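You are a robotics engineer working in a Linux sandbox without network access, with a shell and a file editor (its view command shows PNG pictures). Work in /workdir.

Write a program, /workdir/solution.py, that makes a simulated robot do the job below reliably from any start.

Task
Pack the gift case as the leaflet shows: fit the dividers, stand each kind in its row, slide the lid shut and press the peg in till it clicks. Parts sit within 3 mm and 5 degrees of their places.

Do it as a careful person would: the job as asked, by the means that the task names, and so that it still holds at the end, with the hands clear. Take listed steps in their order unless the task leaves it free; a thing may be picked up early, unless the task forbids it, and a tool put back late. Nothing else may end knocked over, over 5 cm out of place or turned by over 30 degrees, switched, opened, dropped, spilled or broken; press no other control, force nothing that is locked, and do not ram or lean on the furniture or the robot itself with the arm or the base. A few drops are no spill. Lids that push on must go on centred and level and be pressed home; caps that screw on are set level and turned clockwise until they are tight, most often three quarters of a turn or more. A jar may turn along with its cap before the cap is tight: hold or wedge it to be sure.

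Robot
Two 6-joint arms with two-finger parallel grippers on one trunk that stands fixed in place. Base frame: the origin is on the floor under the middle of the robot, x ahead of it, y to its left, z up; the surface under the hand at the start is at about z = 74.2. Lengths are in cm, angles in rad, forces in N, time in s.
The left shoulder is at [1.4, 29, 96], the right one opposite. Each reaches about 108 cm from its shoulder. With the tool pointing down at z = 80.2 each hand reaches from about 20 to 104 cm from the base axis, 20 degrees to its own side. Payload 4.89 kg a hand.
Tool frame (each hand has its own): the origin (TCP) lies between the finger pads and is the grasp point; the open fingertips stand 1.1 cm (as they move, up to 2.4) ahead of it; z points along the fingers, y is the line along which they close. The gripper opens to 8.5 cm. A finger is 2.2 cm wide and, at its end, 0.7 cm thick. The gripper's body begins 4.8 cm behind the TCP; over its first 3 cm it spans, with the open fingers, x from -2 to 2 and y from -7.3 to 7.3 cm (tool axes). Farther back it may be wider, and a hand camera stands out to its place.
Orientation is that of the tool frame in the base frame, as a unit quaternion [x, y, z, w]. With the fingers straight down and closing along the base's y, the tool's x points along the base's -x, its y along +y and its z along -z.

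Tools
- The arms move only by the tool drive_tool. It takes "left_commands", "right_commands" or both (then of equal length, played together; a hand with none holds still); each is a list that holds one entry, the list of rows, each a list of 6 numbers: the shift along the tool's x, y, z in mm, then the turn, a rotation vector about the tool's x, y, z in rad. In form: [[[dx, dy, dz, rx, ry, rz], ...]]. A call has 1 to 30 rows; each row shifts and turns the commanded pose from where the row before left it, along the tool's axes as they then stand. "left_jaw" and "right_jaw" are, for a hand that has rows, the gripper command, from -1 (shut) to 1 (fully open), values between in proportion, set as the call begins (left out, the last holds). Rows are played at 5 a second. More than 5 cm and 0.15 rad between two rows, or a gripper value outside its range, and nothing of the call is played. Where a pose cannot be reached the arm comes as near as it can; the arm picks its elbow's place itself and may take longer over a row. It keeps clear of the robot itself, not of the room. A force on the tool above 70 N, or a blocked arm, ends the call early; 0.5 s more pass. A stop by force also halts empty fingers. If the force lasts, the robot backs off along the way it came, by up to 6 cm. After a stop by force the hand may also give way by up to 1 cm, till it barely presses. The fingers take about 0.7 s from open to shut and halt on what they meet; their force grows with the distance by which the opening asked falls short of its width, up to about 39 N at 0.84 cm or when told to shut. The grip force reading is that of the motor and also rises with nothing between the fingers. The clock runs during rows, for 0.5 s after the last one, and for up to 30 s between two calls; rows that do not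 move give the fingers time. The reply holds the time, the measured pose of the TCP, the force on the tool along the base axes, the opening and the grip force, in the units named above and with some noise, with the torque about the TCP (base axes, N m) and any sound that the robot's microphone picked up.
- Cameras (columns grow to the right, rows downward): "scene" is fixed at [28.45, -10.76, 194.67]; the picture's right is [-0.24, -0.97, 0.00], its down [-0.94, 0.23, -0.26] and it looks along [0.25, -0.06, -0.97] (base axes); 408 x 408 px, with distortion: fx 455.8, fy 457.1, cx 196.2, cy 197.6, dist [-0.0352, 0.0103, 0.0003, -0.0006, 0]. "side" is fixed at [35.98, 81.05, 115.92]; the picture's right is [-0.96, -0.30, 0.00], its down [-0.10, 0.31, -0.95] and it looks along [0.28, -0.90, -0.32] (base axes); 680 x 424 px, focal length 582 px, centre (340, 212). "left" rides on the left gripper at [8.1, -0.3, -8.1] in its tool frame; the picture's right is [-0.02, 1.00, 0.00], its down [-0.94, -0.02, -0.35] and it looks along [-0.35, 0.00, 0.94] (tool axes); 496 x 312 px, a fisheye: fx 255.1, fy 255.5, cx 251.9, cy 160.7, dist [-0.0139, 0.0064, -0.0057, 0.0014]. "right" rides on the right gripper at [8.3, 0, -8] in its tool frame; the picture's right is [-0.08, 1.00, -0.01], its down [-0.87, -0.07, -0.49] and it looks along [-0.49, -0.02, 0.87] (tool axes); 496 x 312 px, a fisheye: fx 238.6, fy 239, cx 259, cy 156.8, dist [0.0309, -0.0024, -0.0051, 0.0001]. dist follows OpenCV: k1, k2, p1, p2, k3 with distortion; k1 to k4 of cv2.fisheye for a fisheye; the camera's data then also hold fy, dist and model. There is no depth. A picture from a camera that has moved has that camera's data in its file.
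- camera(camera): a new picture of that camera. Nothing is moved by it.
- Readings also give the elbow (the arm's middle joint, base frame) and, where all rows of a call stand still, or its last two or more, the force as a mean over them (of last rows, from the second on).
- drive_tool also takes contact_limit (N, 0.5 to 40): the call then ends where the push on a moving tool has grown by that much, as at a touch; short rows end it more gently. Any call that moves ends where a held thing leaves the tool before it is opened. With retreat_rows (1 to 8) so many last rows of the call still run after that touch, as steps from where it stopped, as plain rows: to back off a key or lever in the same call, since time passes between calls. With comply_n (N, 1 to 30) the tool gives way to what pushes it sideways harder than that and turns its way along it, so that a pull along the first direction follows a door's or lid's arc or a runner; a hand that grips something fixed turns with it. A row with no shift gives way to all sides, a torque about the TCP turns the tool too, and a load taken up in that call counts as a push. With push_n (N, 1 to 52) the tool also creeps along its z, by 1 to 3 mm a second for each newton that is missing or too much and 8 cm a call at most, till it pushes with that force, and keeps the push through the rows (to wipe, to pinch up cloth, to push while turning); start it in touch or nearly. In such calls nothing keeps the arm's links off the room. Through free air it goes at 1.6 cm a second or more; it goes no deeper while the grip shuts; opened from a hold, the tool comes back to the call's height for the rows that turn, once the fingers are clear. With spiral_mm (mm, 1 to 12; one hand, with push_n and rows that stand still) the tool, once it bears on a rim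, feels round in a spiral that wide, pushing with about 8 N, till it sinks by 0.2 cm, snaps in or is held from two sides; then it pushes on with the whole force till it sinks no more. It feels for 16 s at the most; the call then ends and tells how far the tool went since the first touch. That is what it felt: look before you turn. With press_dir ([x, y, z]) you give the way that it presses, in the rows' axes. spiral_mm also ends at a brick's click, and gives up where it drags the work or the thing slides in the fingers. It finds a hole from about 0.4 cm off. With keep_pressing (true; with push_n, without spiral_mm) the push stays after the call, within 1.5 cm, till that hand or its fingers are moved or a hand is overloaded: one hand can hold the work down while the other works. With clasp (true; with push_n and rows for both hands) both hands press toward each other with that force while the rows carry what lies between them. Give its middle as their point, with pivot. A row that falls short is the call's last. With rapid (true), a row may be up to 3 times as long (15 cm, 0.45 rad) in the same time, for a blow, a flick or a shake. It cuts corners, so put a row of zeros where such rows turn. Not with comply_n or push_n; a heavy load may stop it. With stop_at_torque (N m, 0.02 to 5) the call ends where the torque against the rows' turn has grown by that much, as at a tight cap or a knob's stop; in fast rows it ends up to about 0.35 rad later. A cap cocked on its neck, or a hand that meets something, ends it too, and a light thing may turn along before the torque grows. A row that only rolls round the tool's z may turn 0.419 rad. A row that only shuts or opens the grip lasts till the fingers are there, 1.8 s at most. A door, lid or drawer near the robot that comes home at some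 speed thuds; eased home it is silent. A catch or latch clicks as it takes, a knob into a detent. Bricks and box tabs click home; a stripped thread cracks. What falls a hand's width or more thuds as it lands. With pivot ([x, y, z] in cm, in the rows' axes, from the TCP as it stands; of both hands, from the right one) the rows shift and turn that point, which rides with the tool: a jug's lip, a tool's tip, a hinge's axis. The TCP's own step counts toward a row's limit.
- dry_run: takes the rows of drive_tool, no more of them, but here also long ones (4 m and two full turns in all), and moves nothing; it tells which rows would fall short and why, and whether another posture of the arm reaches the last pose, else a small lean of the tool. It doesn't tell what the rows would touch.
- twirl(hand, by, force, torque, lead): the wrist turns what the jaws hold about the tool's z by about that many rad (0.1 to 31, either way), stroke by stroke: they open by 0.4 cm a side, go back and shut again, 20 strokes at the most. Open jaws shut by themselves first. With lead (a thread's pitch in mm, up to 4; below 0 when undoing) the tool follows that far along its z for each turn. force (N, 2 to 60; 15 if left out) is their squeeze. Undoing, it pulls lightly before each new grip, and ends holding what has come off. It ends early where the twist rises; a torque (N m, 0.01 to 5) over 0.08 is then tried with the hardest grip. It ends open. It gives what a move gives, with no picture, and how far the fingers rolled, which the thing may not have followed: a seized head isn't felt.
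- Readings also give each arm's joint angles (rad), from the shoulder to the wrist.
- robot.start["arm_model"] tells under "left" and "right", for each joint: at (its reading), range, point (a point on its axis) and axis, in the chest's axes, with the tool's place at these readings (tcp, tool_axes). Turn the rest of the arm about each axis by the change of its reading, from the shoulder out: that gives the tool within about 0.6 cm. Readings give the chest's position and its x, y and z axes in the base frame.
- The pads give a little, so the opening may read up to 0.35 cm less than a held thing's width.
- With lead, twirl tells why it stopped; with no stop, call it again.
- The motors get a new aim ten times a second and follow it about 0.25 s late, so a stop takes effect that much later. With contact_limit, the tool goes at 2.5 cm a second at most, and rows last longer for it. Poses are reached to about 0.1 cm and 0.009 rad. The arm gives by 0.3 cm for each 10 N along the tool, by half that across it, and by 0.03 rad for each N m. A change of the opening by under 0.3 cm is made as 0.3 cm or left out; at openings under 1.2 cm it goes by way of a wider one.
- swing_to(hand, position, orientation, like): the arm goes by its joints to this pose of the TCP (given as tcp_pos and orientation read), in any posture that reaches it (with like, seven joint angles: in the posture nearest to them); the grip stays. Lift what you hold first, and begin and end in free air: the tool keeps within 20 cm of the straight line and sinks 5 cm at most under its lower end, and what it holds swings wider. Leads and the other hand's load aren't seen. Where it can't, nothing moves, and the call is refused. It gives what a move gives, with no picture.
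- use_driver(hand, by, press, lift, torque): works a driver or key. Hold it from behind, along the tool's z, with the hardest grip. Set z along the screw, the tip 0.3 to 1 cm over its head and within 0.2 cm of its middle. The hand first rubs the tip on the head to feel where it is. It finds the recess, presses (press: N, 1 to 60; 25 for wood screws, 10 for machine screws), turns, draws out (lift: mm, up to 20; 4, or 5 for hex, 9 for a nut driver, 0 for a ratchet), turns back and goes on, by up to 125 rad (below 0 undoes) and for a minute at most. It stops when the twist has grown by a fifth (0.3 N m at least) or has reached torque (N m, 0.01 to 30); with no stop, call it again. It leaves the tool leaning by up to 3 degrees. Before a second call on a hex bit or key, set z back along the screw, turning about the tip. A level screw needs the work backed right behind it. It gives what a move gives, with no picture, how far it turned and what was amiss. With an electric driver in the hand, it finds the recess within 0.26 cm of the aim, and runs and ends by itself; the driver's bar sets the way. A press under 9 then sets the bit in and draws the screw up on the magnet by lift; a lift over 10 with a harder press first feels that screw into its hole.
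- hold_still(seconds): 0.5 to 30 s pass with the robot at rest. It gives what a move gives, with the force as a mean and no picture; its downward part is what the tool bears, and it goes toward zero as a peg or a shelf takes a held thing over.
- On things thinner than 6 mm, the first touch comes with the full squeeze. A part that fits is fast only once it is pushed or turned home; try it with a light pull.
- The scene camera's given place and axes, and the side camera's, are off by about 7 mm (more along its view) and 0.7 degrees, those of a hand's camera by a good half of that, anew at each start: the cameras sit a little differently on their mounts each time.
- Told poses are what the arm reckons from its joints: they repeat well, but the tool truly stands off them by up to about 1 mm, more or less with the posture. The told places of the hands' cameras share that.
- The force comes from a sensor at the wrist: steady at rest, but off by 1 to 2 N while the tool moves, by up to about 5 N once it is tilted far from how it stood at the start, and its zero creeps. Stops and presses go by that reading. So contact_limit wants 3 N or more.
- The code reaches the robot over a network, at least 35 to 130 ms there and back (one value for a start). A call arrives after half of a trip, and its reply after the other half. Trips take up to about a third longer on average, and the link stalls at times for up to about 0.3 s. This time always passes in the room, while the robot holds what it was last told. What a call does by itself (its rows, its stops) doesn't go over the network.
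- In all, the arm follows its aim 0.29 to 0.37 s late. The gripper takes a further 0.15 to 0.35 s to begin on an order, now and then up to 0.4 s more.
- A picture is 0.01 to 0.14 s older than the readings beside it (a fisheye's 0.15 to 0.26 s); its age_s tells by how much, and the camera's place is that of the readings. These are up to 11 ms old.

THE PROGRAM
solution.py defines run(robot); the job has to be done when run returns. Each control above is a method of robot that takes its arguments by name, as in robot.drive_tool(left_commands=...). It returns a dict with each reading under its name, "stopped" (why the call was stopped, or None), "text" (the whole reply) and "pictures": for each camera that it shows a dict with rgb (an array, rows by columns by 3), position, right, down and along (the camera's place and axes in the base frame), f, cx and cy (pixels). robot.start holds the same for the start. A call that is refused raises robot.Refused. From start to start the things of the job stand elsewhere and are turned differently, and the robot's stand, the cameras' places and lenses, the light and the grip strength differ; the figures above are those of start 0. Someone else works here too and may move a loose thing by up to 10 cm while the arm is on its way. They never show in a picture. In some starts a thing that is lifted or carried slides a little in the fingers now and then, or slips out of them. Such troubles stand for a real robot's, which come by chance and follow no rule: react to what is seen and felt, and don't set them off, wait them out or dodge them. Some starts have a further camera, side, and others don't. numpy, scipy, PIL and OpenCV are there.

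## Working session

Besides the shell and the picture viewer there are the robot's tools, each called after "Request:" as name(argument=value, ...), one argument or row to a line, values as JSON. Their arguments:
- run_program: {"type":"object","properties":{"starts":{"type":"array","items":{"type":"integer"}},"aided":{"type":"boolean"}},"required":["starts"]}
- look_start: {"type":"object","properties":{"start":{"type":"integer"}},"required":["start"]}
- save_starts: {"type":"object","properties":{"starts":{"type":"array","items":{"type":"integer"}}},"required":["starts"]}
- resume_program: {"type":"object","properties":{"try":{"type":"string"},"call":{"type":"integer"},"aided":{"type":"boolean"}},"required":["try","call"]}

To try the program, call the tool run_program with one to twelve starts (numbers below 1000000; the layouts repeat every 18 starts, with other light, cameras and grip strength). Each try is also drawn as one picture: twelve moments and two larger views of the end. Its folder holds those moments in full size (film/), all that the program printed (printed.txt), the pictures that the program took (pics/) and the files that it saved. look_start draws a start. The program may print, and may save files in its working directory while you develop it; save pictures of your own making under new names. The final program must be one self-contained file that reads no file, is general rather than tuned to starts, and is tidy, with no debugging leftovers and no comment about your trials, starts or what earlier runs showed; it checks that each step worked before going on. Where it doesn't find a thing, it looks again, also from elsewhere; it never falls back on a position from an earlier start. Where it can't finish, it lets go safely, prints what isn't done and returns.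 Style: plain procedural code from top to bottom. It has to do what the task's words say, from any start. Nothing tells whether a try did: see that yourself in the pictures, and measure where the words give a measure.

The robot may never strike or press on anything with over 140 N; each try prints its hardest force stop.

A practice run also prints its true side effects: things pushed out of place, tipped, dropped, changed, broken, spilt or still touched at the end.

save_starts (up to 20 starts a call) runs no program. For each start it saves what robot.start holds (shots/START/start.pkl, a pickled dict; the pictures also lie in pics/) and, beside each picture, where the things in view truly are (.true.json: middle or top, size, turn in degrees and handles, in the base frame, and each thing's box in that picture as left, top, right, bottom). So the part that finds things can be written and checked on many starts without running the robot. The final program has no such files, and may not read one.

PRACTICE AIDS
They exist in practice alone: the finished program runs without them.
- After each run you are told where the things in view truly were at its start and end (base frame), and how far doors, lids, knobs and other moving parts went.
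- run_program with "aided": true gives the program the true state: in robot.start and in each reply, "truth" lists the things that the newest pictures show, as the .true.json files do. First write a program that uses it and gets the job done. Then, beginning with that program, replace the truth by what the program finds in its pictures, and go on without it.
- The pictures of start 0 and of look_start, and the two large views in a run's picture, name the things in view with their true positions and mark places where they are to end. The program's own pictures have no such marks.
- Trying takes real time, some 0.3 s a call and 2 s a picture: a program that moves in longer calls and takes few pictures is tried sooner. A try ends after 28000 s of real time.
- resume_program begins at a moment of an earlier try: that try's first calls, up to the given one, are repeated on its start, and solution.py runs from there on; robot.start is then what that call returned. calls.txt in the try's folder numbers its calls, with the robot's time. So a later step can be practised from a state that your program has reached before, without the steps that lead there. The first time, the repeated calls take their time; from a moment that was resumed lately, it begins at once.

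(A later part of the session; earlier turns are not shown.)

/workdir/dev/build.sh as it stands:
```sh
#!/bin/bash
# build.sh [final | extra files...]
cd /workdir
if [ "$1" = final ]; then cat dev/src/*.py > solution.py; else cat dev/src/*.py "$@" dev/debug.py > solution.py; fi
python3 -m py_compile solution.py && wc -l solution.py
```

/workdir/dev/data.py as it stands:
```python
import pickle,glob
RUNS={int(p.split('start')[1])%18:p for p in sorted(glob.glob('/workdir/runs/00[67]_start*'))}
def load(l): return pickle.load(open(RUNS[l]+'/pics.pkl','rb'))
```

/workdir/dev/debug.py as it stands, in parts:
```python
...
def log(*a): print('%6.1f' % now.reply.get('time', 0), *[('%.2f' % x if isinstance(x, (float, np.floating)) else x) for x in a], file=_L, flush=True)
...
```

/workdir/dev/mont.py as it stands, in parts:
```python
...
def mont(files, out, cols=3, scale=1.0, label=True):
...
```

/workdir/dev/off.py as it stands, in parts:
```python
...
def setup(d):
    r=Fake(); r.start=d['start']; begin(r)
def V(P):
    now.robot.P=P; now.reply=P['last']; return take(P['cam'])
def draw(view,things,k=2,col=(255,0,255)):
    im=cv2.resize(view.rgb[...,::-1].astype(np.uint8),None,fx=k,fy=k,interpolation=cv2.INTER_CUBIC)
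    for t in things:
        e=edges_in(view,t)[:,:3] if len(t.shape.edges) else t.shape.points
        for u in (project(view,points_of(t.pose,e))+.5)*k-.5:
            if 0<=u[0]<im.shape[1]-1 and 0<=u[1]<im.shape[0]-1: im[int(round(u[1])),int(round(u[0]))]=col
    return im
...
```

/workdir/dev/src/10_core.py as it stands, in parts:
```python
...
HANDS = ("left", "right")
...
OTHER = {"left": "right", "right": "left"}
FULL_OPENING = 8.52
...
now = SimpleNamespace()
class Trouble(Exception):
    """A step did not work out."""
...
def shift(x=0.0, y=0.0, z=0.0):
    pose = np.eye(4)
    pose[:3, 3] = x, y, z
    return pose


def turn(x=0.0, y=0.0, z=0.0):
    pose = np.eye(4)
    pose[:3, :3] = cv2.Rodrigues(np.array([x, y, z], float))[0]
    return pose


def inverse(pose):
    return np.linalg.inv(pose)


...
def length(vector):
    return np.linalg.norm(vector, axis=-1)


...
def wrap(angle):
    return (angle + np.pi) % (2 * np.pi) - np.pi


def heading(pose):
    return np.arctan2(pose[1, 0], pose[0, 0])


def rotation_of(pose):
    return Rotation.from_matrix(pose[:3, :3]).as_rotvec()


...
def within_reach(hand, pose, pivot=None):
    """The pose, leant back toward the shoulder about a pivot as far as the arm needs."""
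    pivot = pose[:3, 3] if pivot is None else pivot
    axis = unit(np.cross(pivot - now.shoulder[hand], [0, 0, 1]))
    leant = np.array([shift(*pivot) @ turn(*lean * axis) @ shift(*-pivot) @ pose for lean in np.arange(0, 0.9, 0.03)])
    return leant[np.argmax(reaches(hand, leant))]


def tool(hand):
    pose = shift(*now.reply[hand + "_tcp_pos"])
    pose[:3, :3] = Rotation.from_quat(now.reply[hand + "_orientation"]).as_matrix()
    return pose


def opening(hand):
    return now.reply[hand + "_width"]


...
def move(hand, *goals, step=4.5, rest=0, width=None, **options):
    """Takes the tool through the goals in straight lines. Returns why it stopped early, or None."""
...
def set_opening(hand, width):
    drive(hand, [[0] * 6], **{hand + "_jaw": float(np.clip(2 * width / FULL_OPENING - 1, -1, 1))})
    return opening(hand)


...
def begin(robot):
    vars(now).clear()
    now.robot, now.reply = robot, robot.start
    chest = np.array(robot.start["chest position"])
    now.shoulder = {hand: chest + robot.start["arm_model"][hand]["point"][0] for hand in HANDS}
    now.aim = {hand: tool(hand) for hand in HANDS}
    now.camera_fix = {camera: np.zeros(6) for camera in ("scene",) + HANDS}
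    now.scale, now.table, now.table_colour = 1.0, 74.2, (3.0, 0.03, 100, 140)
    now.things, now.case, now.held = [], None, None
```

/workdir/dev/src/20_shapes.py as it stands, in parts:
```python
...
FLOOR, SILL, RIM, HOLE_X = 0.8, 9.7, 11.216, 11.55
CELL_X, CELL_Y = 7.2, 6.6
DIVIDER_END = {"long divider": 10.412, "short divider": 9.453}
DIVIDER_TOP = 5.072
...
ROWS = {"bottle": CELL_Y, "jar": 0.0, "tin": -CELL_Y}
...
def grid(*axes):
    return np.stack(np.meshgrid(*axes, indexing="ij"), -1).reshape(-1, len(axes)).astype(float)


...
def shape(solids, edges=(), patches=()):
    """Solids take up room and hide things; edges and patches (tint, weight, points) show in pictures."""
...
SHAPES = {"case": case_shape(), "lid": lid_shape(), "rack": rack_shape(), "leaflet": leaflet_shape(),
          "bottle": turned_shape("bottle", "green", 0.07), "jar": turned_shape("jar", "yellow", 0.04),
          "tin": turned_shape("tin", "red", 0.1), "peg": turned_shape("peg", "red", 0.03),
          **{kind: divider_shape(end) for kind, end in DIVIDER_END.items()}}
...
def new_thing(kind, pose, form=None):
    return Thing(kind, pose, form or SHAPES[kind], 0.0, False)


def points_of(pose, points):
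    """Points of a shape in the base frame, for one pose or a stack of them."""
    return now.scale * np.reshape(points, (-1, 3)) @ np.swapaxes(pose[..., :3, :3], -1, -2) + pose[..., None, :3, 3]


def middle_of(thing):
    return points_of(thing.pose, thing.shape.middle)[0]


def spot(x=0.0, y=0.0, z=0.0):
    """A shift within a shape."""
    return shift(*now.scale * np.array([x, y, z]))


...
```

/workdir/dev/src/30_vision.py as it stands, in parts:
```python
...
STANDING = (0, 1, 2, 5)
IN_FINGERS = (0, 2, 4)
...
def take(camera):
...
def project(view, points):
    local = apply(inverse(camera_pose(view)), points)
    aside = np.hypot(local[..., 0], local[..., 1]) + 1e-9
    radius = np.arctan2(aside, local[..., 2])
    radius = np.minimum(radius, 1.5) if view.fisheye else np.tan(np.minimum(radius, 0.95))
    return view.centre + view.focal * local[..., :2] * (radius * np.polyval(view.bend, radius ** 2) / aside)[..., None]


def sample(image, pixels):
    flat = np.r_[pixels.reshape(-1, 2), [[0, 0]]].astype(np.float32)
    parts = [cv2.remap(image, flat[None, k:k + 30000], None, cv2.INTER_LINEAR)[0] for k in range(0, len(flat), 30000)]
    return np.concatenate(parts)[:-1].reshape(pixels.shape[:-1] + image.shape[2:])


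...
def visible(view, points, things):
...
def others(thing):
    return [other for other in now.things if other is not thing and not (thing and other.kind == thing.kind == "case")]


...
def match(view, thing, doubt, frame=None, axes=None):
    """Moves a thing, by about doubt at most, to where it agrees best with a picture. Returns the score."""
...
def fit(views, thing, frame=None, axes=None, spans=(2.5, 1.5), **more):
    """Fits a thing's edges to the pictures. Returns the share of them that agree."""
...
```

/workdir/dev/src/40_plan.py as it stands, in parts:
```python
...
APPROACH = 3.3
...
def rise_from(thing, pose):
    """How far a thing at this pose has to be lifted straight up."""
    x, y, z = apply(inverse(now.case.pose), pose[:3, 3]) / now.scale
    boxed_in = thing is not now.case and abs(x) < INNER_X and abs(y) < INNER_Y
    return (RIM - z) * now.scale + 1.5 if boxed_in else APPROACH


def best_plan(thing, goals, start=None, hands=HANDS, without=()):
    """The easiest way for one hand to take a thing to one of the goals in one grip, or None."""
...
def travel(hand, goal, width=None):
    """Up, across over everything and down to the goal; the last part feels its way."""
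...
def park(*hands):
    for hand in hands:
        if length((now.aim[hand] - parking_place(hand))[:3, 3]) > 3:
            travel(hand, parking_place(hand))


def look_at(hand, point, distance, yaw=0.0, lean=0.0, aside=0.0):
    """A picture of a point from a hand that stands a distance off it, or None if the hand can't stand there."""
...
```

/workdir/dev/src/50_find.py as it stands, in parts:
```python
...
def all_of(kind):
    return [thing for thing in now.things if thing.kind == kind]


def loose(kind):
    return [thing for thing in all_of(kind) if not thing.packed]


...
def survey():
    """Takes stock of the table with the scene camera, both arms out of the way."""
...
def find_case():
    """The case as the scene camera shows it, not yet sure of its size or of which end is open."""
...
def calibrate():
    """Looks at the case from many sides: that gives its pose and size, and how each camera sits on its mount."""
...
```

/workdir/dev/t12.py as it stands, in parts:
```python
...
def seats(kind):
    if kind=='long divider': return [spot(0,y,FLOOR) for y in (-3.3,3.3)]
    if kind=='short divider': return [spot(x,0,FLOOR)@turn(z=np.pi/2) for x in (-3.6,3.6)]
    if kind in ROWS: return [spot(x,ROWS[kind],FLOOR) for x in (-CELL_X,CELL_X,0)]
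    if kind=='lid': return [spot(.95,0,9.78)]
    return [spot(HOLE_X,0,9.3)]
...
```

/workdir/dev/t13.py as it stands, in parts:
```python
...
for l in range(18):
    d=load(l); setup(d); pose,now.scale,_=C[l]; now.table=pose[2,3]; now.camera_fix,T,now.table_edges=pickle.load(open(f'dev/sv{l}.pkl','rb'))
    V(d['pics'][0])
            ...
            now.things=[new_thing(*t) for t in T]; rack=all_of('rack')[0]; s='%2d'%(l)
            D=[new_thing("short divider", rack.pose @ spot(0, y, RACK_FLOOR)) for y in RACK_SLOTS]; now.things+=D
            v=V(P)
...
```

```bash
cd /workdir && cat > dev/src/55_locate.py <<'E'


def guises(thing):
    """What a thing may turn out to be at a closer look: kinds and poses."""
    if thing.kind in ROWS:
        return [(kind, thing.pose) for kind in ROWS]
    about = shift(*middle_of(thing))
    return [(thing.kind, about @ turn(z=yaw) @ inverse(about) @ thing.pose) for yaw in (0, np.pi)]


def find_ends(view, divider):
    """Follows a divider's top edge to both ends: they tell its kind and its middle."""
    along = np.arange(-280, 281) * 0.05
    points = points_of(divider.pose, grid(along, [-0.4, 0, 0.4], [DIVIDER_TOP]))
    colours = sample(cv2.GaussianBlur(view.rgb, (0, 0), 0.7), project(view, points)).reshape(-1, 3, 3)
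    ridge = length(np.diff(colours - 0.7 * colours.mean(-1, keepdims=True), axis=1)).mean(1)
    evidence = np.minimum(ridge / np.median(ridge[abs(abs(along) - 8) < 1] + 1e-6), 0.75) - 0.375
    evidence *= visible(view, points[1::3], others(divider))
    _, divider.kind, middle = max((evidence[abs(along - middle) < end].sum(), kind, middle)
                                  for kind, end in DIVIDER_END.items() for middle in along[abs(along) < 3])
    divider.shape, divider.pose = SHAPES[divider.kind], divider.pose @ spot(middle)


def locate(view, thing, doubt=1.2):
    """Measures a thing in a hand's picture. Returns whether it is about where it was thought to be."""
    trials = [(1.1 if thing.kind in DIVIDER_END else 1.7, thing.kind, thing.pose)]
    for kind, pose in guises(thing):
        thing.kind, thing.shape, thing.pose = kind, SHAPES[kind], pose
        freedom = (pose, (1, 5)) if kind in DIVIDER_END else ()
        score = match(view, thing, doubt, *freedom) + fit([view], thing, *freedom)
        trials.append((score, kind, thing.pose))
    best = max(trials, key=lambda trial: trial[0])
    thing.score, thing.kind, thing.pose = best
    thing.shape = SHAPES[thing.kind]
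    return best is not trials[0]


def carry_along(before):
    """What is packed goes with the case."""
    for thing in now.things:
        if thing.packed:
            thing.pose = now.case.pose @ inverse(before) @ thing.pose


def locate_case(view):
    case, before = now.case, now.case.pose
    case.score = match(view, case, 1.5) + fit([view], case, axes=STANDING)
    if case.score < 1.5:
        case.pose = before
        raise Trouble("the case is not where it was")
    carry_along(before)
E
cat > dev/src/60_steps.py <<'E'


# ---------------------------------------------------------------- taking and putting

def plan_for(thing, goals, **limits):
    plan = best_plan(thing, goals, **limits)
    if plan is None:
        raise Trouble("no hand can take the %s to its place" % thing.kind)
    return plan


def look_closely(hand, thing):
    """Measures a thing and its neighbours from where the hand stands."""
    view = take(hand)
    near = [other for other in others(thing) if other.kind in ROWS and not other.packed
            and length(middle_of(other) - middle_of(thing)) < 14 and visible(view, middle_of(other)[None], others(other))]
    for other in near:
        locate(view, other)
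    kind = thing.kind
    if not locate(view, thing) or thing.kind != kind:
        raise Trouble("the %s is not where it was" % kind)


def fetch(thing, goals):
    """Picks a thing up in such a way that the hand can take it to one of the goals. Returns the plan."""
    plan = plan_for(thing, goals)
    hand = plan.hand
    park(OTHER[hand])
    for height in (max(7.0, rise_from(thing, thing.pose) - 4), APPROACH):
        wide = min(plan.width + plan.slack, FULL_OPENING)
        travel(hand, within_reach(hand, shift(z=height) @ thing.pose @ plan.hold), FULL_OPENING if height > APPROACH else wide)
        look_closely(hand, thing)
        if height > APPROACH:
            plan = plan_for(thing, goals, hands=[hand])
    grasp = thing.pose @ plan.hold
    if move(hand, shift(z=APPROACH) @ grasp, grasp, step=0.5, contact_limit=6):
        raise Trouble("the fingers ran into something at the %s" % thing.kind)
    if abs(set_opening(hand, 0) - plan.width) > min(0.5, 0.6 * plan.width):
        set_opening(hand, wide)
        raise Trouble("the fingers missed the %s" % thing.kind)
    view = take(hand)
    off = inverse(tool(hand)) @ grasp
    pose = shift(off[0, 3], 0, off[2, 3]) @ turn(y=rotation_of(off)[1]) @ inverse(plan.hold)
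    now.held = SimpleNamespace(hand=hand, thing=thing, pose=pose, taken=pose, width=opening(hand), source=thing.pose, plan=plan)
    now.held.looked = seen_in_hand(view)
    move(hand, shift(z=rise_from(thing, thing.pose)) @ now.aim[hand], step=1.5)
    return plan


def seen_in_hand(view):
    """The pose in the tool's frame that the hand's picture shows for what it holds."""
    held, frame = now.held, tool(now.held.hand)
    thing = held.thing
    thing.pose = frame @ held.pose
    if thing.kind not in DIVIDER_END:
        thing.score = match(view, thing, 0.6, frame, IN_FINGERS) + fit([view], thing, frame, IN_FINGERS)
    seen, thing.pose = inverse(frame) @ thing.pose, frame @ held.pose
    return seen


def check_load(view):
    """Makes sure that the hand still holds its thing, and finds out how that has slid in the fingers."""
    held = now.held
    if opening(held.hand) < held.width - min(0.5, 0.5 * held.width):
        now.held = None
        raise Trouble("the %s has slipped out of the fingers" % held.thing.kind)
    held.pose = seen_in_hand(view) @ inverse(held.looked) @ held.taken
    held.thing.pose = tool(held.hand) @ held.pose


def holding_at(pose):
    """The tool pose that has the held thing at this pose."""
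    plan = now.held.plan
    return pose @ plan.final_hold @ inverse(plan.hold) @ inverse(now.held.pose)


def lower(hand, goal):
    """Goes down to the goal and a little past it, till the hand feels the touch. Returns how far above the goal it ends."""
    if not move(hand, shift(z=0.7) @ goal, step=0.5, contact_limit=8):
        move(hand, shift(z=-0.4) @ goal, step=0.12, contact_limit=4)
    return tool(hand)[2, 3] - goal[2, 3]


def let_go(pose):
    held, now.held = now.held, None
    held.thing.pose = pose
    set_opening(held.hand, held.plan.width + 0.5)
    move(held.hand, shift(z=min(rise_from(held.thing, pose), 9)) @ now.aim[held.hand], step=1.0)


def put_in(seat):
    """Stands the held thing on its seat in the case."""
    hand, thing = now.held.hand, now.held.thing
    above = shift(z=rise_from(thing, now.case.pose @ seat))
    travel(hand, above @ holding_at(now.case.pose @ seat))
    view = take(hand)
    check_load(view)
    locate_case(view)
    goal = holding_at(now.case.pose @ seat)
    move(hand, above @ goal, rest=1)
    if lower(hand, goal) > 0.6:
        raise Trouble("the %s does not go down" % thing.kind)
    let_go(now.case.pose @ seat)
    thing.packed = True
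    set_opening(hand, FULL_OPENING)
    view = take(hand)
    locate_case(view)
    locate(view, thing)
    log('  PLACED', thing.kind, (inverse(now.case.pose @ seat) @ thing.pose)[:3, 3])


def measure_dividers():
    rack = all_of("rack")[0]
    top = points_of(rack.pose, [0, 0, 5.7])[0]
    for hand in sorted(HANDS, key=lambda hand: length(top - now.shoulder[hand])):
        out = top - now.shoulder[hand]
        yaw = wrap(2 * (heading(rack.pose) + np.pi / 2 - np.arctan2(out[1], out[0]))) / 2
        view = look_at(hand, top, 10, yaw)
        if view:
            for divider in loose("long divider") + loose("short divider"):
                if not locate(view, divider):
                    raise Trouble("the dividers are not where they were")
                find_ends(view, divider)
            return


def seats(kind):
    if kind == "long divider":
        return [spot(0, y, FLOOR) for y in (-CELL_Y / 2, CELL_Y / 2)]
    if kind == "short divider":
        return [spot(x, 0, FLOOR) @ turn(z=np.pi / 2) for x in (-CELL_X / 2, CELL_X / 2)]
    return [spot(x, ROWS[kind], FLOOR) for x in (-CELL_X, CELL_X, 0)]


def pack(kind, seat):
    if kind in DIVIDER_END:
        measure_dividers()
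    goal = now.case.pose @ seat
    plans = [(plan.cost, thing) for thing in loose(kind) if (plan := best_plan(thing, [goal]))]
    thing = min(plans, key=lambda pair: pair[0])[1]
    fetch(thing, [goal])
    put_in(seat)
E
cat > dev/x2.py <<'E'
def run(robot):
    begin(robot)
    find_case(); survey(); calibrate(); survey()
    for kind in [*DIVIDER_END, *ROWS]:
        for seat in seats(kind):
            pack(kind, seat)
    park(*HANDS); take('scene')
E
dev/build.sh dev/x2.py
```

```text
1233 solution.py
```

Request:
run_program(
  starts=[0,1,4,8],
  aided=true,
)

```text
start 0: the program ran to its end; ended at 163 s after 99 calls; force stops 0; side effects: yd case long1 is still touched; picture: runs/009_start0/film.png
truly, at the start (base frame, cm): pine gift case middle [68.7, -19.2, 80.1], turned -174.0 degrees; long divider middle [72.9, 13.4, 77.5], turned 59.0 degrees; short divider middle [79.1, 9.7, 77.5], turned 59.0 degrees; long divider middle [76.0, 11.6, 77.5], turned 59.0 degrees; short divider middle [82.2, 7.8, 77.5], turned 59.0 degrees; small oil bottle middle [56.7, -40.6, 78.7], turned -120.0 degrees; small oil bottle middle [54.6, 10.3, 78.7], turned -176.0 degrees; small oil bottle middle [49.4, -60.1, 78.7], turned -92.0 degrees; small honey jar middle [47.7, -25.6, 78.4], turned 116.0 degrees; small honey jar middle [62.3, -1.0, 78.4], turned -65.0 degrees; small honey jar middle [49.3, 2.5, 78.4], turned -4.0 degrees; round paprika tin middle [62.3, 11.6, 78.4], turned -122.0 degrees; round paprika tin middle [48.4, -8.0, 78.4], turned 81.0 degrees; round paprika tin middle [56.5, 24.1, 78.4], turned -169.0 degrees; sliding lid middle [73.6, -56.2, 75.7], turned 161.0 degrees; red locking peg middle [64.1, -38.5, 75.2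], turned -110.0 degrees
truly, at the end (base frame, cm): pine gift case middle [68.7, -19.2, 80.1], turned -174.0 degrees; long divider middle [69.2, -15.6, 82.9], turned 6.0 degrees; short divider middle [79.1, 9.7, 77.5], turned 59.0 degrees; long divider middle [76.0, 11.6, 77.5], turned 59.0 degrees; short divider middle [82.2, 7.8, 77.5], turned 59.0 degrees; small oil bottle middle [56.7, -40.6, 78.7], turned -120.0 degrees; small oil bottle middle [54.6, 10.3, 78.7], turned -176.0 degrees; small oil bottle middle [49.4, -60.1, 78.7], turned -92.0 degrees; small honey jar middle [47.7, -25.6, 78.4], turned 116.0 degrees; small honey jar middle [62.3, -1.0, 78.4], turned -65.0 degrees; small honey jar middle [49.3, 2.5, 78.4], turned -4.0 degrees; round paprika tin middle [62.3, 11.6, 78.4], turned -122.0 degrees; round paprika tin middle [48.4, -8.0, 78.4], turned 81.0 degrees; round paprika tin middle [56.5, 24.1, 78.4], turned -169.0 degrees; sliding lid middle [73.6, -56.2, 75.7], turned 161.0 degrees; divider stand middle [78.2, 11.8, 75.3], turned -121.0 degrees
Traceback (most recent call last):
  File "solution.py", line 1230, in run
    try: _run(_R(robot))
         ~~~~^^^^^^^^^^^
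  File "solution.py", line 1175, in run
    pack(kind, seat)
    ~~~~^^^^^^^^^^^^
  File "solution.py", line 1169, in pack
    put_in(seat)
    ~~~~~~^^^^^^
  File "solution.py", line 1129, in put_in
    raise Trouble("the %s does not go down" % thing.kind)
<run_path>.Trouble: the long divider does not go down

start 1: the program ran to its end; ended at 790 s after 448 calls; force stops 0; side effects: none; picture: runs/009_start1/film.png
truly, at the start (base frame, cm): pine gift case middle [67.5, 7.0, 80.1], turned -90.0 degrees; long divider middle [67.2, 31.3, 77.6], turned 92.0 degrees; short divider middle [74.2, 31.5, 77.6], turned 92.0 degrees; long divider middle [70.7, 31.4, 77.6], turned 92.0 degrees; short divider middle [77.6, 31.6, 77.6], turned 92.0 degrees; small oil bottle middle [45.6, 39.2, 78.7], turned -119.0 degrees; small oil bottle middle [54.0, 36.8, 78.7], turned 7.0 degrees; small oil bottle middle [50.3, -31.8, 78.7], turned 24.0 degrees; small honey jar middle [49.0, -15.6, 78.4], turned 60.0 degrees; small honey jar middle [58.5, -15.0, 78.4], turned -58.0 degrees; small honey jar middle [83.3, 37.7, 78.4], turned 37.0 degrees; round paprika tin middle [84.2, 27.0, 78.4], turned -162.0 degrees; round paprika tin middle [50.7, 4.9, 78.4], turned 23.0 degrees; round paprika tin middle [50.4, 18.4, 78.4], turned 10.0 degrees; sliding lid middle [85.0, -29.9, 75.8], turned 110.0 degrees; red locking peg middle [50.9, -23.2, 75.3], turned -138.0 degrees
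truly, at the end (base frame, cm): pine gift case middle [67.5, 7.0, 80.1], turned -90.0 degrees; long divider middle [64.2, 7.3, 77.8], turned -90.0 degrees; short divider middle [67.5, 11.0, 77.8], turned -180.0 degrees; long divider middle [70.8, 7.3, 77.8], turned 90.0 degrees; short divider middle [67.5, 3.7, 77.8], turned -180.0 degrees; small oil bottle middle [74.4, 14.6, 79.5], turned -119.0 degrees; small oil bottle middle [73.9, 0.4, 79.5], turned -28.0 degrees; small oil bottle middle [73.8, 7.2, 79.5], turned 26.0 degrees; small honey jar middle [67.5, 14.6, 79.3], turned -19.0 degrees; small honey jar middle [67.6, -0.1, 79.3], turned -57.0 degrees; small honey jar middle [67.4, 7.3, 79.3], turned 38.0 degrees; round paprika tin middle [60.8, 7.2, 79.3], turned -161.0 degrees; round paprika tin middle [61.0, 0.3, 79.3], turned 71.0 degrees; round paprika tin middle [61.0, 14.5, 79.3], turned 7.0 degrees; sliding lid middle [85.0, -29.9, 75.8], turned 110.0 degrees; red locking peg middle [50.9, -23.2, 75.3], turned -138.0 degrees

start 4: the program ran to its end; ended at 230 s after 132 calls; force stops 0; side effects: yd case long2 is still touched; picture: runs/009_start4/film.png
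truly, at the start (base frame, cm): pine gift case middle [73.3, 9.8, 79.5], turned -86.0 degrees; long divider middle [74.5, 38.7, 77.2], turned 133.0 degrees; short divider middle [79.2, 43.1, 77.2], turned 133.0 degrees; long divider middle [76.9, 40.9, 77.2], turned 133.0 degrees; short divider middle [81.6, 45.3, 77.2], turned 133.0 degrees; small oil bottle middle [55.3, 2.7, 78.2], turned 83.0 degrees; small oil bottle middle [50.7, 24.3, 78.2], turned -67.0 degrees; small oil bottle middle [66.8, -13.8, 78.2], turned 171.0 degrees; small honey jar middle [49.5, 40.6, 78.0], turned 161.0 degrees; small honey jar middle [58.4, -20.6, 78.0], turned -5.0 degrees; small honey jar middle [87.5, 12.3, 78.0], turned 115.0 degrees; round paprika tin middle [53.9, 33.6, 78.0], turned 12.0 degrees; round paprika tin middle [89.5, 2.3, 78.0], turned 79.0 degrees; round paprika tin middle [55.2, -4.3, 78.0], turned 119.0 degrees; sliding lid middle [89.2, -22.9, 75.6], turned -73.0 degrees; red locking peg middle [70.6, -35.2, 75.1], turned -166.0 degrees
truly, at the end (base frame, cm): pine gift case middle [73.3, 9.7, 79.5], turned -86.0 degrees; long divider middle [70.1, 9.9, 77.4], turned 94.0 degrees; short divider middle [79.2, 43.1, 77.2], turned 133.0 degrees; long divider middle [76.4, 10.2, 77.4], turned -86.0 degrees; short divider middle [81.6, 45.3, 77.2], turned 133.0 degrees; small oil bottle middle [55.3, 2.7, 78.2], turned 83.0 degrees; small oil bottle middle [50.7, 24.3, 78.2], turned -67.0 degrees; small oil bottle middle [66.8, -13.8, 78.2], turned 171.0 degrees; small honey jar middle [49.5, 40.6, 78.0], turned 161.0 degrees; small honey jar middle [58.4, -20.6, 78.0], turned -5.0 degrees; small honey jar middle [87.5, 12.3, 78.0], turned 115.0 degrees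; round paprika tin middle [53.9, 33.6, 78.0], turned 12.0 degrees; round paprika tin middle [89.5, 2.3, 78.0], turned 79.0 degrees; round paprika tin middle [55.2, -4.3, 78.0], turned 119.0 degrees; sliding lid middle [89.2, -22.9, 75.6], turned -73.0 degrees; red locking peg middle [70.6, -35.2, 75.1], turned -166.0 degrees
Traceback (most recent call last):
  File "solution.py", line 1230, in run
    try: _run(_R(robot))
         ~~~~^^^^^^^^^^^
  File "solution.py", line 1175, in run
    pack(kind, seat)
    ~~~~^^^^^^^^^^^^
  File "solution.py", line 1169, in pack
    put_in(seat)
    ~~~~~~^^^^^^
  File "solution.py", line 1129, in put_in
    raise Trouble("the %s does not go down" % thing.kind)
<run_path>.Trouble: the long divider does not go down

start 8: the program ran to its end; ended at 120 s after 76 calls; force stops 0; side effects: none; picture: runs/009_start8/film.png
truly, at the start (base frame, cm): pine gift case middle [67.1, 0.6, 78.8], turned -99.0 degrees; long divider middle [72.5, 28.5, 76.5], turned 82.0 degrees; short divider middle [78.8, 27.6, 76.5], turned 82.0 degrees; long divider middle [75.7, 28.0, 76.5], turned 82.0 degrees; short divider middle [82.0, 27.1, 76.5], turned 82.0 degrees; small oil bottle middle [51.0, 27.3, 77.6], turned 9.0 degrees; small oil bottle middle [50.8, 3.6, 77.6], turned -24.0 degrees; small oil bottle middle [57.5, 41.2, 77.6], turned -11.0 degrees; small honey jar middle [48.3, -20.2, 77.3], turned -140.0 degrees; small honey jar middle [58.9, 18.4, 77.3], turned 104.0 degrees; small honey jar middle [59.4, 30.8, 77.3], turned 155.0 degrees; round paprika tin middle [42.8, -36.2, 77.3], turned -147.0 degrees; round paprika tin middle [85.9, 5.7, 77.3], turned 4.0 degrees; round paprika tin middle [46.3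, -27.5, 77.3], turned -175.0 degrees; sliding lid middle [75.0, -41.2, 74.9], turned -63.0 degrees; red locking peg middle [53.2, -31.2, 74.5], turned -9.0 degrees
truly, at the end (base frame, cm): pine gift case middle [67.1, 0.6, 78.8], turned -99.0 degrees; long divider middle [72.5, 28.5, 76.5], turned 82.0 degrees; short divider middle [78.8, 27.6, 76.5], turned 82.0 degrees; long divider middle [75.7, 28.0, 76.5], turned 82.0 degrees; short divider middle [82.0, 27.1, 76.5], turned 82.0 degrees; small oil bottle middle [51.0, 27.3, 77.6], turned 9.0 degrees; small oil bottle middle [50.8, 3.6, 77.6], turned -24.0 degrees; small oil bottle middle [57.5, 41.2, 77.6], turned -11.0 degrees; small honey jar middle [48.3, -20.2, 77.3], turned -140.0 degrees; small honey jar middle [58.9, 18.4, 77.3], turned 104.0 degrees; small honey jar middle [59.4, 30.8, 77.3], turned 155.0 degrees; round paprika tin middle [42.8, -36.2, 77.3], turned -147.0 degrees; round paprika tin middle [85.9, 5.7, 77.3], turned 4.0 degrees; round paprika tin middle [46.3, -27.5, 77.3], turned -175.0 degrees; sliding lid middle [75.0, -41.2, 74.9], turned -63.0 degrees; red locking peg middle [53.2, -31.2, 74.5], turned -9.0 degrees
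Traceback (most recent call last):
  File "solution.py", line 1230, in run
    try: _run(_R(robot))
         ~~~~^^^^^^^^^^^
  File "solution.py", line 1175, in run
    pack(kind, seat)
    ~~~~^^^^^^^^^^^^
  File "solution.py", line 1164, in pack
    measure_dividers()
    ~~~~~~~~~~~~~~~~^^
  File "solution.py", line 1149, in measure_dividers
    raise Trouble("the dividers are not where they were")
<run_path>.Trouble: the dividers are not where they were
```

```bash
cd /workdir && for s in 0 4 8; do echo == $s; tail -n +4 runs/009_start$s/log.txt | grep -v '^ *File\|^    \|Traceback' | cut -c1-220; done; tail -n +4 runs/009_start1/log.txt | cut -c1-200 | grep -v 'locate.*divider' | head -90
```

```text
== 0
 122.5   locate long divider left pic 18 True 1.61 err [ 6.53 -3.27  0.07] yaw -0.2 tilt 0.0/0
 122.5   locate long divider left pic 18 True 1.77 err [ 3.43 -1.39  0.07] yaw -0.2 tilt 0.0/0
 122.5   locate long divider left pic 18 True 1.83 err [0.34 0.48 0.07] yaw -0.2 tilt 0.0/0
 122.5   locate long divider left pic 18 True 1.85 err [0.36 0.56 0.07] yaw -0.3 tilt 0.0/0
 122.5 FETCH long divider [72.98 13.51]
 136.8   locate tin right pic 19 True 2.09 err [-0.01  0.01  0.07] tilt 0.0/0
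 136.8   locate long divider right pic 19 True 2.01 err [0.03 0.14 0.07] yaw -0.4 tilt 0.0/0
 144.1   locate tin right pic 20 True 1.95 err [-0.08  0.07  0.07] tilt 0.0/0
 144.1   locate long divider right pic 20 True 1.87 err [0.01 0.15 0.07] yaw -0.3 tilt 0.0/0
 150.7  fetched long divider right cost 0.95 w 0.31 0.32 slack 2.40 hold [-1.05 -0.    5.24] lean 0.00
 157.9   load pic 22 slid [-0.  0.  0.] [ 0.  0. -0.] 1.87 err [ 0.1   0.   -0.01] yaw -0.0 tilt 0.2/0 [ 0.35 -0.36 -0.16]
 157.9   case right pic 22 2.44 err [0.41 0.08 0.02] yaw -0.3 tilt 0.0/0
 159.1    STOP stopped in row 18 (right hand): the force on the tool changed by as much as was asked; the commanded pose now  [-1.2 -1.3  1.3]
 163.4   lower 4.70 [-1.2 -1.3  1.3] [ 0.19 -0.13 -0.01]
 163.4 !! TROUBLE the long divider does not go down (pic 22)
<run_path>.Trouble: the long divider does not go down

 163.4 END cpu 31.09
== 4
 121.9   locate long divider left pic 18 True 1.74 err [ 4.89  4.2  -0.06] yaw 0.4 tilt 0.0/0
 121.9   locate long divider left pic 18 True 1.84 err [ 2.57  1.94 -0.06] yaw 0.4 tilt 0.0/0
 121.9   locate long divider left pic 18 True 1.79 err [ 0.25 -0.32 -0.06] yaw 0.4 tilt 0.0/0
 121.9   locate long divider left pic 18 True 1.85 err [ 0.33 -0.37 -0.06] yaw 0.5 tilt 0.0/0
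 121.9 FETCH long divider [74.47 38.7 ]
 127.7   locate long divider left pic 19 True 2.17 err [-0.02  0.01 -0.06] yaw 0.5 tilt 0.0/0
 133.9   locate long divider left pic 20 True 2.13 err [-0.01  0.01 -0.06] yaw 0.4 tilt 0.0/0
 140.5  fetched long divider left cost 1.48 w 0.28 0.29 slack 1.40 hold [-0.94  0.    4.95] lean 0.00
 146.2   load pic 22 slid [-0. -0.  0.] [ 0. -0. -0.] 2.13 err [-0.02  0.08 -0.05] yaw -0.4 tilt 0.2/0 [ 0.48  0.15 -0.58]
 146.2   case left pic 22 2.64 err [-0.06 -0.01 -0.04] yaw -0.3 tilt 0.0/0
 152.7    STOP stopped in row 10 (left hand): the force on the tool changed by as much as was asked; the commanded pose now l [0.3 0.2 1. ]
 155.3   lower 0.00 [0.3 0.2 1. ] [-0.09  0.12  0.01]
 162.5   case left pic 23 2.65 err [-0.05 -0.01 -0.02] yaw -0.3 tilt 0.0/0
 162.5   locate long divider left pic 23 True 1.52 err [-0.03  0.   -0.06] yaw -0.4 tilt 0.0/0
 162.5   PLACED long divider [-0.02 -0.06  0.  ]
 169.0   locate long divider left pic 24 True 2.14 err [-0.08  0.02 -0.06] yaw 0.4 tilt 0.0/0
 169.0   locate short divider left pic 24 True 2.25 err [-0.04  0.03 -0.06] yaw 0.5 tilt 0.0/0
 169.0   locate short divider left pic 24 True 2.32 err [-0.03  0.04 -0.06] yaw 0.4 tilt 0.0/0
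 169.0 FETCH long divider [76.82 40.92]
 174.6   locate long divider left pic 25 True 2.17 err [-0.07  0.03 -0.06] yaw 0.5 tilt 0.0/0
 181.7   locate long divider left pic 26 True 2.11 err [-0.07  0.03 -0.06] yaw 0.5 tilt 0.0/0
 211.9  fetched long divider left cost 1.52 w 0.28 0.29 slack 1.40 hold [-0.94 -0.    4.95] lean 0.00
 221.5   load pic 28 slid [-0.  0. -0.] [0. 0. 0.] 2.11 err [-0.03 -0.05  0.7 ] yaw -0.4 tilt 0.1/3 [ 0.27  0.2  -0.24]
 221.5   case left pic 28 2.69 err [-0.05 -0.01 -0.04] yaw -0.4 tilt 0.0/0
 227.9    STOP stopped in row 6 (left hand): the force on the tool changed by as much as was asked; the commanded pose now li [ 0.1 -0.3  0.3]
 229.7   lower 0.66 [ 0.1 -0.3  0.3] [-0.01  0.04  0.02]
 229.7 !! TROUBLE the long divider does not go down (pic 28)
<run_path>.Trouble: the long divider does not go down

 229.7 END cpu 31.94
== 8
 120.4   locate long divider left pic 18 True 1.85 err [ 3.76  0.9  -0.64] yaw -0.3 tilt 0.0/0
 120.4   locate long divider left pic 18 True 1.55 err [ 0.55  1.4  -0.64] yaw -0.3 tilt 0.0/0
 120.4   locate long divider left pic 18 True 1.59 err [ 0.55  1.44 -0.64] yaw -0.3 tilt 0.0/0
 120.4   locate long divider left pic 18 False 1.10 err [-3.63  2.1  -0.64] yaw -1.1 tilt 0.0/0
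 120.4 !! TROUBLE the dividers are not where they were (pic 18)
<run_path>.Trouble: the dividers are not where they were

 120.4 END cpu 30.77
 126.7 FETCH long divider [67.2  31.36]
 169.6  fetched long divider left cost 1.03 w 0.30 0.31 slack 1.40 hold [-1.01  0.    5.13] lean 0.00
 178.0   load pic 22 slid [-0.  0.  0.] [-0.  0. -0.] 1.99 err [ 0.04  0.   -0.06] yaw 0.0 tilt 0.1/0 [-0.4  -0.03 -0.05]
 178.0   case left pic 22 2.62 err [ 0.04 -0.02 -0.06] yaw 0.4 tilt 0.0/0
 184.6    STOP stopped in row 10 (left hand): the force on the tool changed by as much as was asked; the commanded pose now l [-0.6 -0.6 -0.1]
 187.2   lower -0.00 [-0.6 -0.6 -0.1] [ 0.06 -0.07  0.03]
 194.0   case left pic 23 2.48 err [ 0.03 -0.   -0.06] yaw 0.4 tilt 0.0/0
 194.0   PLACED long divider [-0.  0.  0.]
 199.4 FETCH long divider [70.63 31.49]
 218.4  fetched long divider left cost 1.06 w 0.30 0.31 slack 1.40 hold [-1.01 -0.    5.13] lean 0.00
 225.3   load pic 28 slid [-0.  0.  0.] [-0. -0.  0.] 1.99 err [-0.    0.06 -0.08] yaw 0.4 tilt 0.3/0 [-0.67 -0.25 -0.23]
 225.3   case left pic 28 2.40 err [ 0.01 -0.01 -0.08] yaw 0.4 tilt 0.0/0
 231.8    STOP stopped in row 10 (left hand): the force on the tool changed by as much as was asked; the commanded pose now l [-0.9  0.6  0.9]
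 234.4   lower 0.03 [-0.9  0.6  0.9] [-0.11 -0.11  0.01]
 241.4   case left pic 29 2.40 err [ 0.02 -0.02 -0.06] yaw 0.4 tilt 0.0/0
 241.4   PLACED long divider [ 0. -0. -0.]
 246.8 FETCH short divider [74.13 31.47]
 252.3   locate tin left pic 31 True 2.65 err [ 0.05 -0.06  0.02] tilt 0.0/0
 259.6   locate tin left pic 32 True 2.49 err [ 0.04 -0.07  0.02] tilt 0.0/0
 289.5  fetched short divider left cost 1.03 w 0.30 0.31 slack 1.40 hold [-1.01 -0.    5.13] lean 0.00
 295.9   load pic 34 slid [-0.  0.  0.] [-0. -0. -0.] 2.07 err [ 0.    0.02 -0.03] yaw 0.3 tilt 0.3/0 [-0.42 -0.6  -0.29]
 295.9   case left pic 34 2.23 err [ 0.03 -0.   -0.04] yaw 0.4 tilt 0.0/0
 302.6    STOP stopped in row 10 (left hand): the force on the tool changed by as much as was asked; the commanded pose now l [-0.6 -0.6  1.4]
 305.2   lower 0.02 [-0.6 -0.6  1.4] [0.1  0.07 0.04]
 312.1   case left pic 35 2.20 err [ 0.02 -0.01 -0.07] yaw 0.4 tilt 0.0/0
 312.1   PLACED short divider [ 0.    0.02 -0.  ]
 316.4 FETCH short divider [77.62 31.5 ]
 321.9   locate tin left pic 37 True 2.64 err [-0.01 -0.01  0.02] tilt 0.0/0
 321.9   locate jar left pic 37 True 2.65 err [0.03 0.01 0.02] tilt 0.0/0
 329.1   locate jar left pic 38 True 2.47 err [0.01 0.02 0.02] tilt 0.0/0
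 335.6  fetched short divider left cost 0.82 w 0.30 0.31 slack 2.40 hold [-1.01 -0.    5.13] lean 0.00
 341.9   load pic 40 slid [ 0. -0.  0.] [-0.  0.  0.] 1.84 err [ 0.1  -0.02 -0.05] yaw 0.3 tilt 0.2/0 [-0.46 -0.21 -0.45]
 341.9   case left pic 40 2.41 err [ 0.02 -0.01 -0.04] yaw 0.3 tilt 0.0/0
 348.6    STOP stopped in row 10 (left hand): the force on the tool changed by as much as was asked; the commanded pose now l [-0.8 -0.3  0.2]
 351.2   lower -0.01 [-0.8 -0.3  0.2] [ 0.05 -0.14  0.02]
 358.0   case left pic 41 2.48 err [ 0.05  0.02 -0.05] yaw 0.4 tilt 0.0/0
 358.0   PLACED short divider [ 0.   -0.01 -0.  ]
 358.0 FETCH bottle [45.63 39.38]
 366.4   locate bottle left pic 42 True 2.45 err [ 0.01 -0.02 -0.02] tilt 0.0/0
 366.4   locate bottle left pic 42 True 2.24 err [-0.07 -0.   -0.02] tilt 0.0/0
 371.6   locate bottle left pic 43 True 2.43 err [ 0.02  0.05 -0.02] tilt 0.0/0
 371.6   locate bottle left pic 43 True 2.39 err [ 0.01  0.06 -0.02] tilt 0.0/0
 378.4  fetched bottle left cost 1.23 w 2.78 2.81 slack 2.40 hold [-0.    0.    9.46] lean 0.00
 384.5   load pic 45 slid [-0.33 -0.    0.17] [ 0.    1.01 -0.  ] 2.23 err [-0.24  0.03  0.11] tilt 1.3/1 [-0.42  0.3  -1.66]
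 384.5   case left pic 45 2.10 err [ 0.01 -0.02 -0.08] yaw 0.4 tilt 0.0/0
 391.1    STOP stopped in row 9 (left hand): the force on the tool changed by as much as was asked; the commanded pose now li [-0.1  0.2 -1.4]
 393.4   lower 0.22 [-0.1  0.2 -1.4] [-0.01  0.    0.03]
 399.7   case left pic 46 2.15 err [ 0.02 -0.02 -0.08] yaw 0.4 tilt 0.0/0
 399.7   locate bottle left pic 46 True 2.29 err [ 0.04 -0.08 -0.05] tilt 0.0/0
 399.7   PLACED bottle [0.1  0.31 0.  ]
 399.7 FETCH bottle [54.02 36.85]
 406.8   locate bottle left pic 47 True 2.38 err [ 0.06 -0.01 -0.02] tilt 0.0/0
 411.2   locate bottle left pic 48 True 2.46 err [ 0.05 -0.   -0.02] tilt 0.0/0
 418.3  fetched bottle left cost 1.08 w 2.78 2.81 slack 2.40 hold [0.8  0.   9.48] lean 0.14
 426.3   load pic 50 slid [0.35 0.   0.02] [ 0.   -2.61  0.  ] 2.32 err [ 0.1  -0.21 -0.04] tilt 2.5/1 [-0.5  -0.43 -1.48]
 426.3   case left pic 50 2.55 err [ 0.04 -0.01 -0.08] yaw 0.4 tilt 0.0/0
 432.9    STOP stopped in row 9 (left hand): the force on the tool changed by as much as was asked; the commanded pose now li [-1.  -0.3  0.7]
 435.1   lower 0.07 [-1.  -0.3  0.7] [ 0.02 -0.12  0.01]
 441.6   case left pic 51 2.47 err [ 0.04 -0.   -0.09] yaw 0.4 tilt 0.0/0
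 441.6   locate bottle left pic 51 True 2.42 err [ 0.    0.01 -0.05] tilt 0.0/0
 441.6   PLACED bottle [-0.33 -0.34  0.  ]
 441.6 FETCH bottle [ 50.28 -31.91]
 454.4   locate bottle right pic 52 True 2.48 err [ 0.04 -0.02 -0.02] tilt 0.0/0
 459.1   locate bottle right pic 53 True 2.37 err [ 0.01 -0.03 -0.02] tilt 0.0/0
 466.3  fetched bottle right cost 0.65 w 2.78 2.81 slack 2.40 hold [-0.    0.    9.46] lean 0.00
 473.6   load pic 55 slid [ 0.3  -0.    0.01] [-0.   -1.93 -0.  ] 2.27 err [ 0.23  0.04 -0.04] tilt 1.7/0 [ 0.29 -0.14 -1.35]
 473.6   case right pic 55 2.41 err [ 0.04  0.01 -0.04] yaw 0.4 tilt 0.0/0
 480.2    STOP stopped in row 10 (right hand): the force on the tool changed by as much as was asked; the commanded pose now  [ 0.  -0.7  1.2]
 482.7   lower 0.03 [ 0.  -0.7  1.2] [ 0.07  0.06 -0.01]
 489.7   case right pic 56 2.27 err [ 0.01  0.04 -0.04] yaw 0.4 tilt 0.0/0
 489.7   locate bottle right pic 56 True 2.26 err [ 0.01  0.03 -0.  ] tilt 0.0/0
 489.7   PLACED bottle [ 0.16 -0.36  0.  ]
 489.7 FETCH jar [ 48.98 -15.57]
 505.5   locate jar left pic 57 True 2.80 err [ 0.   -0.01  0.02] tilt 0.0/0
 505.5   locate jar left pic 57 True 2.92 err [-0.01 -0.03  0.02] tilt 0.0/0
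 511.6   locate jar left pic 58 True 2.64 err [-0.01 -0.01  0.02] tilt 0.0/0
 511.6   locate jar left pic 58 True 2.79 err [-0.01 -0.03  0.02] tilt 0.0/0
 519.0  fetched jar left cost 0.75 w 4.34 4.32 slack 2.40 hold [-0.    0.    9.03] lean 0.00
 525.3   load pic 60 slid [ 0.16 -0.    0.14] [-0.   -2.92  0.  ] 2.04 err [-0.01 -0.01  0.1 ] tilt 3.0/0 [-0.54 -0.03 -2.18]
 525.3   case left pic 60 2.44 err [ 0.02  0.02 -0.02] yaw 0.3 tilt 0.0/0
 531.9    STOP stopped in row 9 (left hand): the force on the tool changed by as much as was asked; the commanded pose now li [-0.2  0.4 -1.8]
 534.2   lower 0.22 [-0.2  0.4 -1.8] [-0.1  -0.02  0.02]
 540.6   case left pic 61 2.54 err [ 0.03  0.01 -0.03] yaw 0.3 tilt 0.0/0
 540.6   locate jar left pic 61 True 2.43 err [-0.05  0.04 -0.05] tilt 0.0/0
 540.6   PLACED jar [-0.05 -0.03  0.  ]
 540.6 FETCH jar [ 58.49 -15.01]
 549.8   locate jar left pic 62 True 2.97 err [0.04 0.06 0.02] tilt 0.0/0
 554.6   locate jar left pic 63 True 2.92 err [-0.01  0.07  0.02] tilt 0.0/0
 561.7  fetched jar left cost 0.61 w 4.34 4.32 slack 2.40 hold [0.   0.   9.03] lean 0.00
 566.7   load pic 65 slid [-0.01  0.05  0.03] [0.12 0.02 0.  ] 2.27 err [ 0.04  0.09 -0.01] tilt 0.2/1 [-0.5   0.31 -1.62]
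```

```bash
cd /workdir && grep calibrated runs/009_start*/log.txt; grep 'load pic\|PLACED' runs/009_start1/log.txt | tail -10 | cut -c1-150; awk '{d=$2-p; p=$2; if (d>9) print}' runs/009_start1/calls.txt
cat >> dev/off.py <<'E'
import pickle
from PIL import Image
class Run:
    def __init__(s,path):
        s.path=path if path.startswith('/') else '/workdir/runs/'+path
        s.d=pickle.load(open(s.path+'/pics.pkl','rb')); s.files=sorted((f for f in glob.glob(s.path+'/pics/*.png') if int(os.path.basename(f).split('_')[0])>0),key=lambda f:int(os.path.basename(f).split('_')[0])); s.pics=s.d['pics']
        assert len(s.files)==len(s.pics),(len(s.files),len(s.pics))
    def view(s,k):
        P=dict(s.pics[k]); P['rgb']=np.array(Image.open(s.files[k]).convert('RGB')); setup(s.d); st=P['state']
        for key in ('scale','table','table_edges','table_colour'): setattr(now,key,st[key])
        now.camera_fix=dict(st['camera_fix'])
        for kind,pose,packed,form in st['things']:
            now.things.append(new_thing(kind,pose,form)); now.things[-1].packed=packed
        now.case=(all_of('case') or [None])[0]; v=V(P); s.truth=P['truth']; now.aim={h:tool(h) for h in HANDS}
        if st['held']:
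            h,kind,pose=st['held'][:3]; t=now.things[st['held'][3]] if len(st['held'])>3 else loose(kind)[0]
            t.pose=tool(h)@pose; now.held=SimpleNamespace(hand=h,thing=t,pose=pose,taken=pose)
        return v
    def err(s,t):
        c=points_of(t.pose,t.shape.middle+[.312*(t.kind=='case'),0,0])[0]
        T=[u for u in s.truth or [] if t.kind in u['name'].replace('sliding','')]
        return min((c-u['centre'] for u in T),key=length,default=np.full(3,np.nan))
E
cat > dev/t15.py <<'E'
exec(open('/workdir/dev/off.py').read())
R=Run('009_start0'); v=R.view(22); ims=[draw(v,[now.case],2)]; print(R.err(now.case))
print(match(v,now.case,1.5),R.err(now.case)); print(fit([v],now.case,axes=STANDING),R.err(now.case)); ims.append(draw(v,[now.case],2))
mont(ims,'v/a.png',1,1)
E
python3 dev/t15.py
```

```text
runs/009_start0/log.txt: 110.7 calibrated 1.0486 74.28 err [0.07 0.07 0.06] yaw -0.2 tilt 0.0/0 [ 0.   -0.18 -0.63  0.03  0.2  -0.17] [-0.4   0.16 -0.13 -0.14 -0.02  0.04]
runs/009_start1/log.txt: 113.9 calibrated 1.0097 74.38 err [ 0.02 -0.01 -0.05] yaw 0.4 tilt 0.0/0 [-0.13 -0.12 -0.2  -0.06  0.05  0.18] [-0.32  0.2  -1.04 -0.1   0.26 -0.23]
runs/009_start4/log.txt: 110.1 calibrated 0.9398 74.20 err [-0.06 -0.02 -0.03] yaw -0.4 tilt 0.0/0 [ 0.06 -0.01 -0.83  0.11 -0.02 -0.26] [ 0.02 -0.43  0.27 -0.03 -0.16  0.11]
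runs/009_start8/log.txt: 108.9 calibrated 1.0013 72.71 err [-1.88  0.66 -0.47] yaw -89.6 tilt 0.0/0 [ 0.32 -0.23  0.2   0.42  0.22 -0.71] [ 0.21 -0.53 -0.02 -0.25  0.46 -0.18]
 566.7   load pic 65 slid [-0.01  0.05  0.03] [0.12 0.02 0.  ] 2.27 err [ 0.04  0.09 -0.01] tilt 0.2/1 [-0.5   0.31 -1.62]
 582.2   PLACED jar [ 0.91 -0.03  0.  ]
 606.9   load pic 70 slid [ 0.08 -0.14 -0.07] [-0.53 -0.31 -0.  ] 2.24 err [ 0.09 -0.05 -0.09] tilt 0.7/0 [-0.26  0.2  -1.76]
 623.0   PLACED jar [-0.03 -0.13  0.  ]
 660.7   load pic 75 slid [-0.15  0.1   0.11] [0.64 0.92 0.  ] 2.05 err [-0.12  0.04  0.1 ] tilt 0.8/0 [-0.25  0.71 -0.9 ]
 675.8   PLACED tin [0.03 0.18 0.  ]
 716.5   load pic 80 slid [-0.34  0.    0.02] [-0.    2.49 -0.  ] 2.00 err [-0.08 -0.14 -0.07] tilt 2.1/1 [-0.03 -0.36 -0.02]
 731.9   PLACED tin [-0.3   0.11  0.  ]
 766.9   load pic 85 slid [-0.35  0.   -0.16] [0.   7.51 0.  ] 1.76 err [ 0.26  0.   -0.19] tilt 7.3/0 [ 0.19  0.2  -0.82]
 782.6   PLACED tin [ 0.05 -0.    0.  ]
9 19.7 s drive_tool
67 111.9 s drive_tool
363 639.9 s drive_tool
389 689.7 s drive_tool
[0.07 0.07 0.06]
1.616098921942167 [0.47 0.11 0.06]
0.8248847926267281 [0.41 0.08 0.02]
```

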